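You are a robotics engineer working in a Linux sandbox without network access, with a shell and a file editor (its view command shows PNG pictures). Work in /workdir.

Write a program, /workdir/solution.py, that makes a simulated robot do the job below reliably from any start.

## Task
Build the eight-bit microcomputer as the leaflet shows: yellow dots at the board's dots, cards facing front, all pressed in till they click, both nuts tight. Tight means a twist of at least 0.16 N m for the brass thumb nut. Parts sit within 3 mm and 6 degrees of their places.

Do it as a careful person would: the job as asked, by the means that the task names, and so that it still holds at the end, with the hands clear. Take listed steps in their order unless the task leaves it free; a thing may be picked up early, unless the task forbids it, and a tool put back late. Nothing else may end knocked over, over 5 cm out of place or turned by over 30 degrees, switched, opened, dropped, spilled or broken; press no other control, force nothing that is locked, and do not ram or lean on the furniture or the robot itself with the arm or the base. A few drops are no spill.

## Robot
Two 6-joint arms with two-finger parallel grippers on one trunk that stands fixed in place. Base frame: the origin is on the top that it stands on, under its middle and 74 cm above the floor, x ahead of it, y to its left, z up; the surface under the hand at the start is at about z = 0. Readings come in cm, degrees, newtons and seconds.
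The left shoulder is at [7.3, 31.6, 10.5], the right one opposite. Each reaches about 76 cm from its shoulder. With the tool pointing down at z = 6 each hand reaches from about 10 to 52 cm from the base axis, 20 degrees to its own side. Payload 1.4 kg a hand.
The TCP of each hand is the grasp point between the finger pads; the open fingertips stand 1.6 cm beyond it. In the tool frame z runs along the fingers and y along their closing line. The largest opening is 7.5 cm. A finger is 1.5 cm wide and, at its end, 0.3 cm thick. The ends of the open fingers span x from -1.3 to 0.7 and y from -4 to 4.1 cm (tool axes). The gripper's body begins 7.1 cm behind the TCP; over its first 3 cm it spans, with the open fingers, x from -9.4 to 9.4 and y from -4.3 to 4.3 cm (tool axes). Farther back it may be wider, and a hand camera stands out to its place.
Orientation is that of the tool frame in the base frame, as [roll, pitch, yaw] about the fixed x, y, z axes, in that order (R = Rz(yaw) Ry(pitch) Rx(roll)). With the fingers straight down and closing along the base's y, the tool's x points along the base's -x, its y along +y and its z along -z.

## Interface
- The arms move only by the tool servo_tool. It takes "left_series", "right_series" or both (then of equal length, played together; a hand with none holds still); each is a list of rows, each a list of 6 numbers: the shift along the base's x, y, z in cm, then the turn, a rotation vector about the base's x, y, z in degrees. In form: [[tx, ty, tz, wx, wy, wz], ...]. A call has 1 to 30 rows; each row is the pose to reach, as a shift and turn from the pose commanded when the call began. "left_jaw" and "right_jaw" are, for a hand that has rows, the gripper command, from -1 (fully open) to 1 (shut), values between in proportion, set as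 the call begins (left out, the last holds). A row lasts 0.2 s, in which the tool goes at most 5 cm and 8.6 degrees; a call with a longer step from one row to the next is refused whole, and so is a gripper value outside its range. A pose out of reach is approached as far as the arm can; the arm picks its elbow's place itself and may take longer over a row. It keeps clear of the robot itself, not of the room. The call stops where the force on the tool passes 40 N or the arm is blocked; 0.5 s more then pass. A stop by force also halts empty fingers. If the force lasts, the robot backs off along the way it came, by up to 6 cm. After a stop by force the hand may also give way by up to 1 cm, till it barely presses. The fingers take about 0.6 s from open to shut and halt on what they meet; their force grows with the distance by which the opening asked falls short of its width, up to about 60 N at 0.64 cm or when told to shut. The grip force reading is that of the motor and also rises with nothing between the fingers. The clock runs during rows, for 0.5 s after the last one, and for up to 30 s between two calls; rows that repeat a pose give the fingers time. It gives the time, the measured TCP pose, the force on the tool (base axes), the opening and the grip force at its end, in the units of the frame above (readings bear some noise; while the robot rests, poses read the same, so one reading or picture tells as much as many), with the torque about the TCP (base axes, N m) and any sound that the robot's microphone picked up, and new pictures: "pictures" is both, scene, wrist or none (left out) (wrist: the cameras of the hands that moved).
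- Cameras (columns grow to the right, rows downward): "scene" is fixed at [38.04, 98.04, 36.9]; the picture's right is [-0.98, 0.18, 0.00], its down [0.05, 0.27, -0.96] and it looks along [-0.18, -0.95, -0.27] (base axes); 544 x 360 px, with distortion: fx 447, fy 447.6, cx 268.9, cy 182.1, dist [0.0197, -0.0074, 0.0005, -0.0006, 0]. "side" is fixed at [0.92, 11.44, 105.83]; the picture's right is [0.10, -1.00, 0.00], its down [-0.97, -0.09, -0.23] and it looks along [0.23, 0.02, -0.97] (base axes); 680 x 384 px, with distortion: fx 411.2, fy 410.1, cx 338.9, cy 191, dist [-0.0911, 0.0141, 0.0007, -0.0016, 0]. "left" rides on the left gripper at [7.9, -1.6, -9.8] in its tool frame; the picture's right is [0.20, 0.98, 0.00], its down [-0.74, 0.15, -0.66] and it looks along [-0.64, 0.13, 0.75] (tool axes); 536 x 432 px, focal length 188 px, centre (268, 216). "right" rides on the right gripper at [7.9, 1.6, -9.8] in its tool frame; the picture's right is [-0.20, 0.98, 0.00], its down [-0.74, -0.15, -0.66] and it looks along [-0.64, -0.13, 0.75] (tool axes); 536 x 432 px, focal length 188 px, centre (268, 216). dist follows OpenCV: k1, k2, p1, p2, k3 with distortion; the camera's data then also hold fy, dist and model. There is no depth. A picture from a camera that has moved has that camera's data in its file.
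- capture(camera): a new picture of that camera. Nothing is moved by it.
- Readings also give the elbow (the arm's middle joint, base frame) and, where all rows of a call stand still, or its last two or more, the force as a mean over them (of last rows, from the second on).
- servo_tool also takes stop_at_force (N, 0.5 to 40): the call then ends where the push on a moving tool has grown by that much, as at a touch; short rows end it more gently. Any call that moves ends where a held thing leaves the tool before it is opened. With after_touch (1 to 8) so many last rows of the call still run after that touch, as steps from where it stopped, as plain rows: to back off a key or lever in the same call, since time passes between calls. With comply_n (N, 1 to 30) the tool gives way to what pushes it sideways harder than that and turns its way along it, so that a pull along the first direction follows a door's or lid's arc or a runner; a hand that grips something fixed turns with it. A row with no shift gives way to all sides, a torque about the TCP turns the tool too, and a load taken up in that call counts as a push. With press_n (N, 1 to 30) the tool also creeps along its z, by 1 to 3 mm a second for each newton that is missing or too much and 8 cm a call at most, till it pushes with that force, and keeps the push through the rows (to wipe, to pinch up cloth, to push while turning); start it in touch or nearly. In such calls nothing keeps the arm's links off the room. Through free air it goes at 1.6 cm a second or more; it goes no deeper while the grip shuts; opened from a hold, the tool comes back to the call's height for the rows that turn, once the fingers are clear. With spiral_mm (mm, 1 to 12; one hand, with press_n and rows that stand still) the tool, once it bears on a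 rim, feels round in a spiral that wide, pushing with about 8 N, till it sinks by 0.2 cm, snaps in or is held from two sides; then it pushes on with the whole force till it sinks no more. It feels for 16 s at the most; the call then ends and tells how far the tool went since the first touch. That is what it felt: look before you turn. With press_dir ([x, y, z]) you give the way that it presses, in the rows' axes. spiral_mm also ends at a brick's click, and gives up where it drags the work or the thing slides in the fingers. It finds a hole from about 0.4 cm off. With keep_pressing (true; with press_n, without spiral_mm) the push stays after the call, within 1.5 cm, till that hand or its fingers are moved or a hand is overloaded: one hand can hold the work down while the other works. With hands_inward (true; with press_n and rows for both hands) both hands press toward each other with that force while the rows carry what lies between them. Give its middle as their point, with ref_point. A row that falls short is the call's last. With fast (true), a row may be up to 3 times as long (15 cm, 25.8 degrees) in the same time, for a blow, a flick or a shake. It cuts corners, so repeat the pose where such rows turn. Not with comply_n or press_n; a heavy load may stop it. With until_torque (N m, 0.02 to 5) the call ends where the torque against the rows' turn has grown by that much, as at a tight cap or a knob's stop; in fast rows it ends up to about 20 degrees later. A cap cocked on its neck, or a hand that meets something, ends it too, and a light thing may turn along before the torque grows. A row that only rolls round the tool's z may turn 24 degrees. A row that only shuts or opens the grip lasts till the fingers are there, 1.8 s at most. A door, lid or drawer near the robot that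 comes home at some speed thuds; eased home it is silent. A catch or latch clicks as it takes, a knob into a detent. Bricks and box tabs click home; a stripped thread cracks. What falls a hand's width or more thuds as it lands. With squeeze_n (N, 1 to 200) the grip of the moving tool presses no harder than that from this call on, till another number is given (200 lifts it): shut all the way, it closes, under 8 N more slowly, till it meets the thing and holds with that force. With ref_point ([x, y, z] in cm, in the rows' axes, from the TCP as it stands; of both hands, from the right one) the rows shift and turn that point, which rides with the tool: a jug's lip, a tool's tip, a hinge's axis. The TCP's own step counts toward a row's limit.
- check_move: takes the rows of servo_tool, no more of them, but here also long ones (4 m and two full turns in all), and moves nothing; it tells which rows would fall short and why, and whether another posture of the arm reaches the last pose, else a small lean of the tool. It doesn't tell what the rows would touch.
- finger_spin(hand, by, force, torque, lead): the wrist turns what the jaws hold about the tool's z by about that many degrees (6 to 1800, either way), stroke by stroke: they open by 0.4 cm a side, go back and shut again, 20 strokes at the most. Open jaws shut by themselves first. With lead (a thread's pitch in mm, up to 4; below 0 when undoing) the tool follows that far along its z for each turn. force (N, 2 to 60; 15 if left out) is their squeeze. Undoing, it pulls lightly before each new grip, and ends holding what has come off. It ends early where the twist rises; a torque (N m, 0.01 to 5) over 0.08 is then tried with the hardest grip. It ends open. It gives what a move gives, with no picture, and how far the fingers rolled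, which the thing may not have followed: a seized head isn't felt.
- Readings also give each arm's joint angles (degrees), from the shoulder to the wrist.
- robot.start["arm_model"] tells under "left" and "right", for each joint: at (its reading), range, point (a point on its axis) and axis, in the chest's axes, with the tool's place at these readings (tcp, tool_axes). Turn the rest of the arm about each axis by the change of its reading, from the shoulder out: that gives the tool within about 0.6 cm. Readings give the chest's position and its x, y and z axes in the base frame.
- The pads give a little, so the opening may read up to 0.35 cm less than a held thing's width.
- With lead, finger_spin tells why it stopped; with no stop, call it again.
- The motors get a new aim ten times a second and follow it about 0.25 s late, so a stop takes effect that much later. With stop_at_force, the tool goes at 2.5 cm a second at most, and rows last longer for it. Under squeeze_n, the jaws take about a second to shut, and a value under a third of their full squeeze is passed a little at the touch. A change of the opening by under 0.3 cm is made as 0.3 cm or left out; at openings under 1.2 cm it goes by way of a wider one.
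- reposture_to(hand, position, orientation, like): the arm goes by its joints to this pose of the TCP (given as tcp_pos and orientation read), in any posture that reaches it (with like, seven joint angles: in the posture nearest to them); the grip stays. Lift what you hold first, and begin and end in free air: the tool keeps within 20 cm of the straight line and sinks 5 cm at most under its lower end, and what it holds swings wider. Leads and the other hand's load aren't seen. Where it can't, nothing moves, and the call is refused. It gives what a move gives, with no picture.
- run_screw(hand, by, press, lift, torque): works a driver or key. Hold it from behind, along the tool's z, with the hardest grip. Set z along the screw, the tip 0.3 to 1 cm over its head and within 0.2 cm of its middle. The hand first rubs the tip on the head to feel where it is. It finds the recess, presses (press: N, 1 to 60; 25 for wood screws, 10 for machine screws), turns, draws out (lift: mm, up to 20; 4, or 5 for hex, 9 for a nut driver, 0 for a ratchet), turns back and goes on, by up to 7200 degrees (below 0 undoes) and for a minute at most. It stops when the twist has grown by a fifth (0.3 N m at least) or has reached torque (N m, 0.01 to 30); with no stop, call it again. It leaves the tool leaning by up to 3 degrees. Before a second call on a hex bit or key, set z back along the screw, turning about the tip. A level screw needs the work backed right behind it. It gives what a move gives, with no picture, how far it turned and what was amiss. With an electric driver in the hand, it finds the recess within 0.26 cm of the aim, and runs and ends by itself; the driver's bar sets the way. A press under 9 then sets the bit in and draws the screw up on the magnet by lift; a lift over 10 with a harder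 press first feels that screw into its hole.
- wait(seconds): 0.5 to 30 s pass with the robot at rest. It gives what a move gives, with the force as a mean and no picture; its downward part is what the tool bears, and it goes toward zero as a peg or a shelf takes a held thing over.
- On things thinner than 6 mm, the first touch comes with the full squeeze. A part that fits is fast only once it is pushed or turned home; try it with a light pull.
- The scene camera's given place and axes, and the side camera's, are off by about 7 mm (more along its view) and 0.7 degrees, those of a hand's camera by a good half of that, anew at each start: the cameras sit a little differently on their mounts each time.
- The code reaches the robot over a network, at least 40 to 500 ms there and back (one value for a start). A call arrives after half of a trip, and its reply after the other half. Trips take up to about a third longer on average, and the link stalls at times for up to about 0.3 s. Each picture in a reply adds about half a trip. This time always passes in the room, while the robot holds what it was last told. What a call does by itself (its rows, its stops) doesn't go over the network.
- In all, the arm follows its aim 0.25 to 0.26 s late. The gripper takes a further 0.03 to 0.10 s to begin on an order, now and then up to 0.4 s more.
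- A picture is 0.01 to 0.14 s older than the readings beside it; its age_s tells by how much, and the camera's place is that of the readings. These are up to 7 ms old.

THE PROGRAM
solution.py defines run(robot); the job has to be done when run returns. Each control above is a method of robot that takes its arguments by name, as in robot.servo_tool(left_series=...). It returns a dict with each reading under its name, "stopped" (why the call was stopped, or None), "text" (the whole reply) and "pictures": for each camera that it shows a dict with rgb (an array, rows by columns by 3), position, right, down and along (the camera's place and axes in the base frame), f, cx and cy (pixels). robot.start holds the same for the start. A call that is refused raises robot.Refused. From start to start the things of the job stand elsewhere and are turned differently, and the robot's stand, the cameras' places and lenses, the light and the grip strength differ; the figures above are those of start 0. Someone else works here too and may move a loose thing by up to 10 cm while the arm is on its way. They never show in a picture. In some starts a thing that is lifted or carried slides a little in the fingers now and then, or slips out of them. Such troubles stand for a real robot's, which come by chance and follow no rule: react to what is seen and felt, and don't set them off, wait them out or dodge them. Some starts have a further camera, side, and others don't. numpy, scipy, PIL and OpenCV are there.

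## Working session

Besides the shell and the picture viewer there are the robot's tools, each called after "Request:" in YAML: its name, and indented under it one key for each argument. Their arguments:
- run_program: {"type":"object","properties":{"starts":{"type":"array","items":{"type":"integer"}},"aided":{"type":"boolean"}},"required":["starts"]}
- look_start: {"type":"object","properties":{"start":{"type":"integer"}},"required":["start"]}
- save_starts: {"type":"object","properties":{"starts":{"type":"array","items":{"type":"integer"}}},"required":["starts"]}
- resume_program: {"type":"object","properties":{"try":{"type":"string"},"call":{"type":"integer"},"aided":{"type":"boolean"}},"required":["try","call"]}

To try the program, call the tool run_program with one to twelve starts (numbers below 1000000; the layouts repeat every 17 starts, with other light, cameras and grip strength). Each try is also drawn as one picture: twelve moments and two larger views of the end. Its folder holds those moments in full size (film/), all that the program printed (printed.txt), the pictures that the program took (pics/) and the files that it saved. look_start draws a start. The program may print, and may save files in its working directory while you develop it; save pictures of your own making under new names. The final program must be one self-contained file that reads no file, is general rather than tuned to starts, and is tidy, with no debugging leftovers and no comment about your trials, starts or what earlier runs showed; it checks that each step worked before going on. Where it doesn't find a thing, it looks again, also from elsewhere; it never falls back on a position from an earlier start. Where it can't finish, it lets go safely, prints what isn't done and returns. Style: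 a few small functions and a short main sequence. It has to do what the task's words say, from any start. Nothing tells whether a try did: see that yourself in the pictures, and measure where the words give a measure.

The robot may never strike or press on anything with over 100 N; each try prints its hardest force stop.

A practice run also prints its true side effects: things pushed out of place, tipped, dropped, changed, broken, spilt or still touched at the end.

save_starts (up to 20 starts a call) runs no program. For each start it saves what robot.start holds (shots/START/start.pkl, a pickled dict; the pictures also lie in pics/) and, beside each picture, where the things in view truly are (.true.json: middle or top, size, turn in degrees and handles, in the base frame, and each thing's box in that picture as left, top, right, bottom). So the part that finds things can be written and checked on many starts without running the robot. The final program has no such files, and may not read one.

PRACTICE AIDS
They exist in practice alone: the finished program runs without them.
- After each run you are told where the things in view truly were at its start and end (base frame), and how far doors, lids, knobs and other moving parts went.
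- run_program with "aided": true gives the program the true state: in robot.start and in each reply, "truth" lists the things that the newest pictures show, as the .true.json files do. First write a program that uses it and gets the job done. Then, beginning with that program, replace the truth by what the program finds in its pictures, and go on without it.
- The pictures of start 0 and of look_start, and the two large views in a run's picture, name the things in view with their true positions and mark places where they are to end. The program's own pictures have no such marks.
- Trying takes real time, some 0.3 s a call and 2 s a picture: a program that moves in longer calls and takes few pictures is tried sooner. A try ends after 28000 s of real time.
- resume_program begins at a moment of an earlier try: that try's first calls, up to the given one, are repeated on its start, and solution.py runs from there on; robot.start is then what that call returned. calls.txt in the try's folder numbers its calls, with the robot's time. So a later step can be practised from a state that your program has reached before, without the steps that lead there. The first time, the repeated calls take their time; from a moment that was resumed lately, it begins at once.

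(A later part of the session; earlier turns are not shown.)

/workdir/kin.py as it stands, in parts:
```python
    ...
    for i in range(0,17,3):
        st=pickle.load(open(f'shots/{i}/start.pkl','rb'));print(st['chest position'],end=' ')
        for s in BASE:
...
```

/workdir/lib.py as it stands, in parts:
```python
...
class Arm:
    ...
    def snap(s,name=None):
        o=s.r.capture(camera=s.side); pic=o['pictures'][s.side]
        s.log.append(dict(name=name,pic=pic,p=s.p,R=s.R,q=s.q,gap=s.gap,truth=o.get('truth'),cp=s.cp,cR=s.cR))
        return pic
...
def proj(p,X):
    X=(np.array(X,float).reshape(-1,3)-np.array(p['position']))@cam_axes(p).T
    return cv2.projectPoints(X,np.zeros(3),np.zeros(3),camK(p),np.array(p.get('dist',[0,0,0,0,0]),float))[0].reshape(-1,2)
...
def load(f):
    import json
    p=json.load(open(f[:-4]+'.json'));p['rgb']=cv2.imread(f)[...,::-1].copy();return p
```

```bash
cd /workdir; python3 an2.py; python3 - <<'E'
from lib import *
ims=[]
for i in range(17):
    p=pickle.load(open(f'shots/{i}/start.pkl','rb'))['pictures']['side']
    S=4;X,Y=np.meshgrid(np.arange(-5,80,1/S),np.arange(65,-65,-1/S));uv=proj(p,np.c_[X.ravel(),Y.ravel(),0*X.ravel()]).reshape(*X.shape,2).astype(np.float32)
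    im=cv2.remap(p['rgb'][...,::-1].copy(),uv,None,cv2.INTER_LINEAR)
    for x in(50,55):cv2.line(im,((x+5)*S,0),((x+5)*S,999),(0,0,255) if x==50 else (255,0,255),1)
    cv2.putText(im,str(i),(5,20),0,.7,(0,255,255),2);ims.append(im)
ims.append(ims[0]*0)
cv2.imwrite('v/a.png',np.vstack([np.hstack(ims[i:i+6]) for i in range(0,18,6)]))
E
```

```text
34 [ 1.4  -0.8   1.21 -3.02  2.19  1.87 -0.47  0.03 -0.23 -0.34 -0.43 -0.25  0.59 -0.24 -0.83  0.    0.    0.    0.    0.    0.  ] 
 [0.26 0.13 0.2  0.29 0.66 0.54] [0.83 0.33 0.61 0.7  2.65 1.96]
34 [ 1.46 -2.34  2.03 -2.44  2.21  2.06 -0.47 -0.18  0.02 -0.37 -0.46 -0.28  0.47 -0.19 -0.7   0.    0.98 -1.28  5.87 -1.24 -0.  ] 
 [0.24 0.15 0.13 0.27 0.7  0.53] [0.8  0.36 0.49 0.63 2.66 1.99]
```

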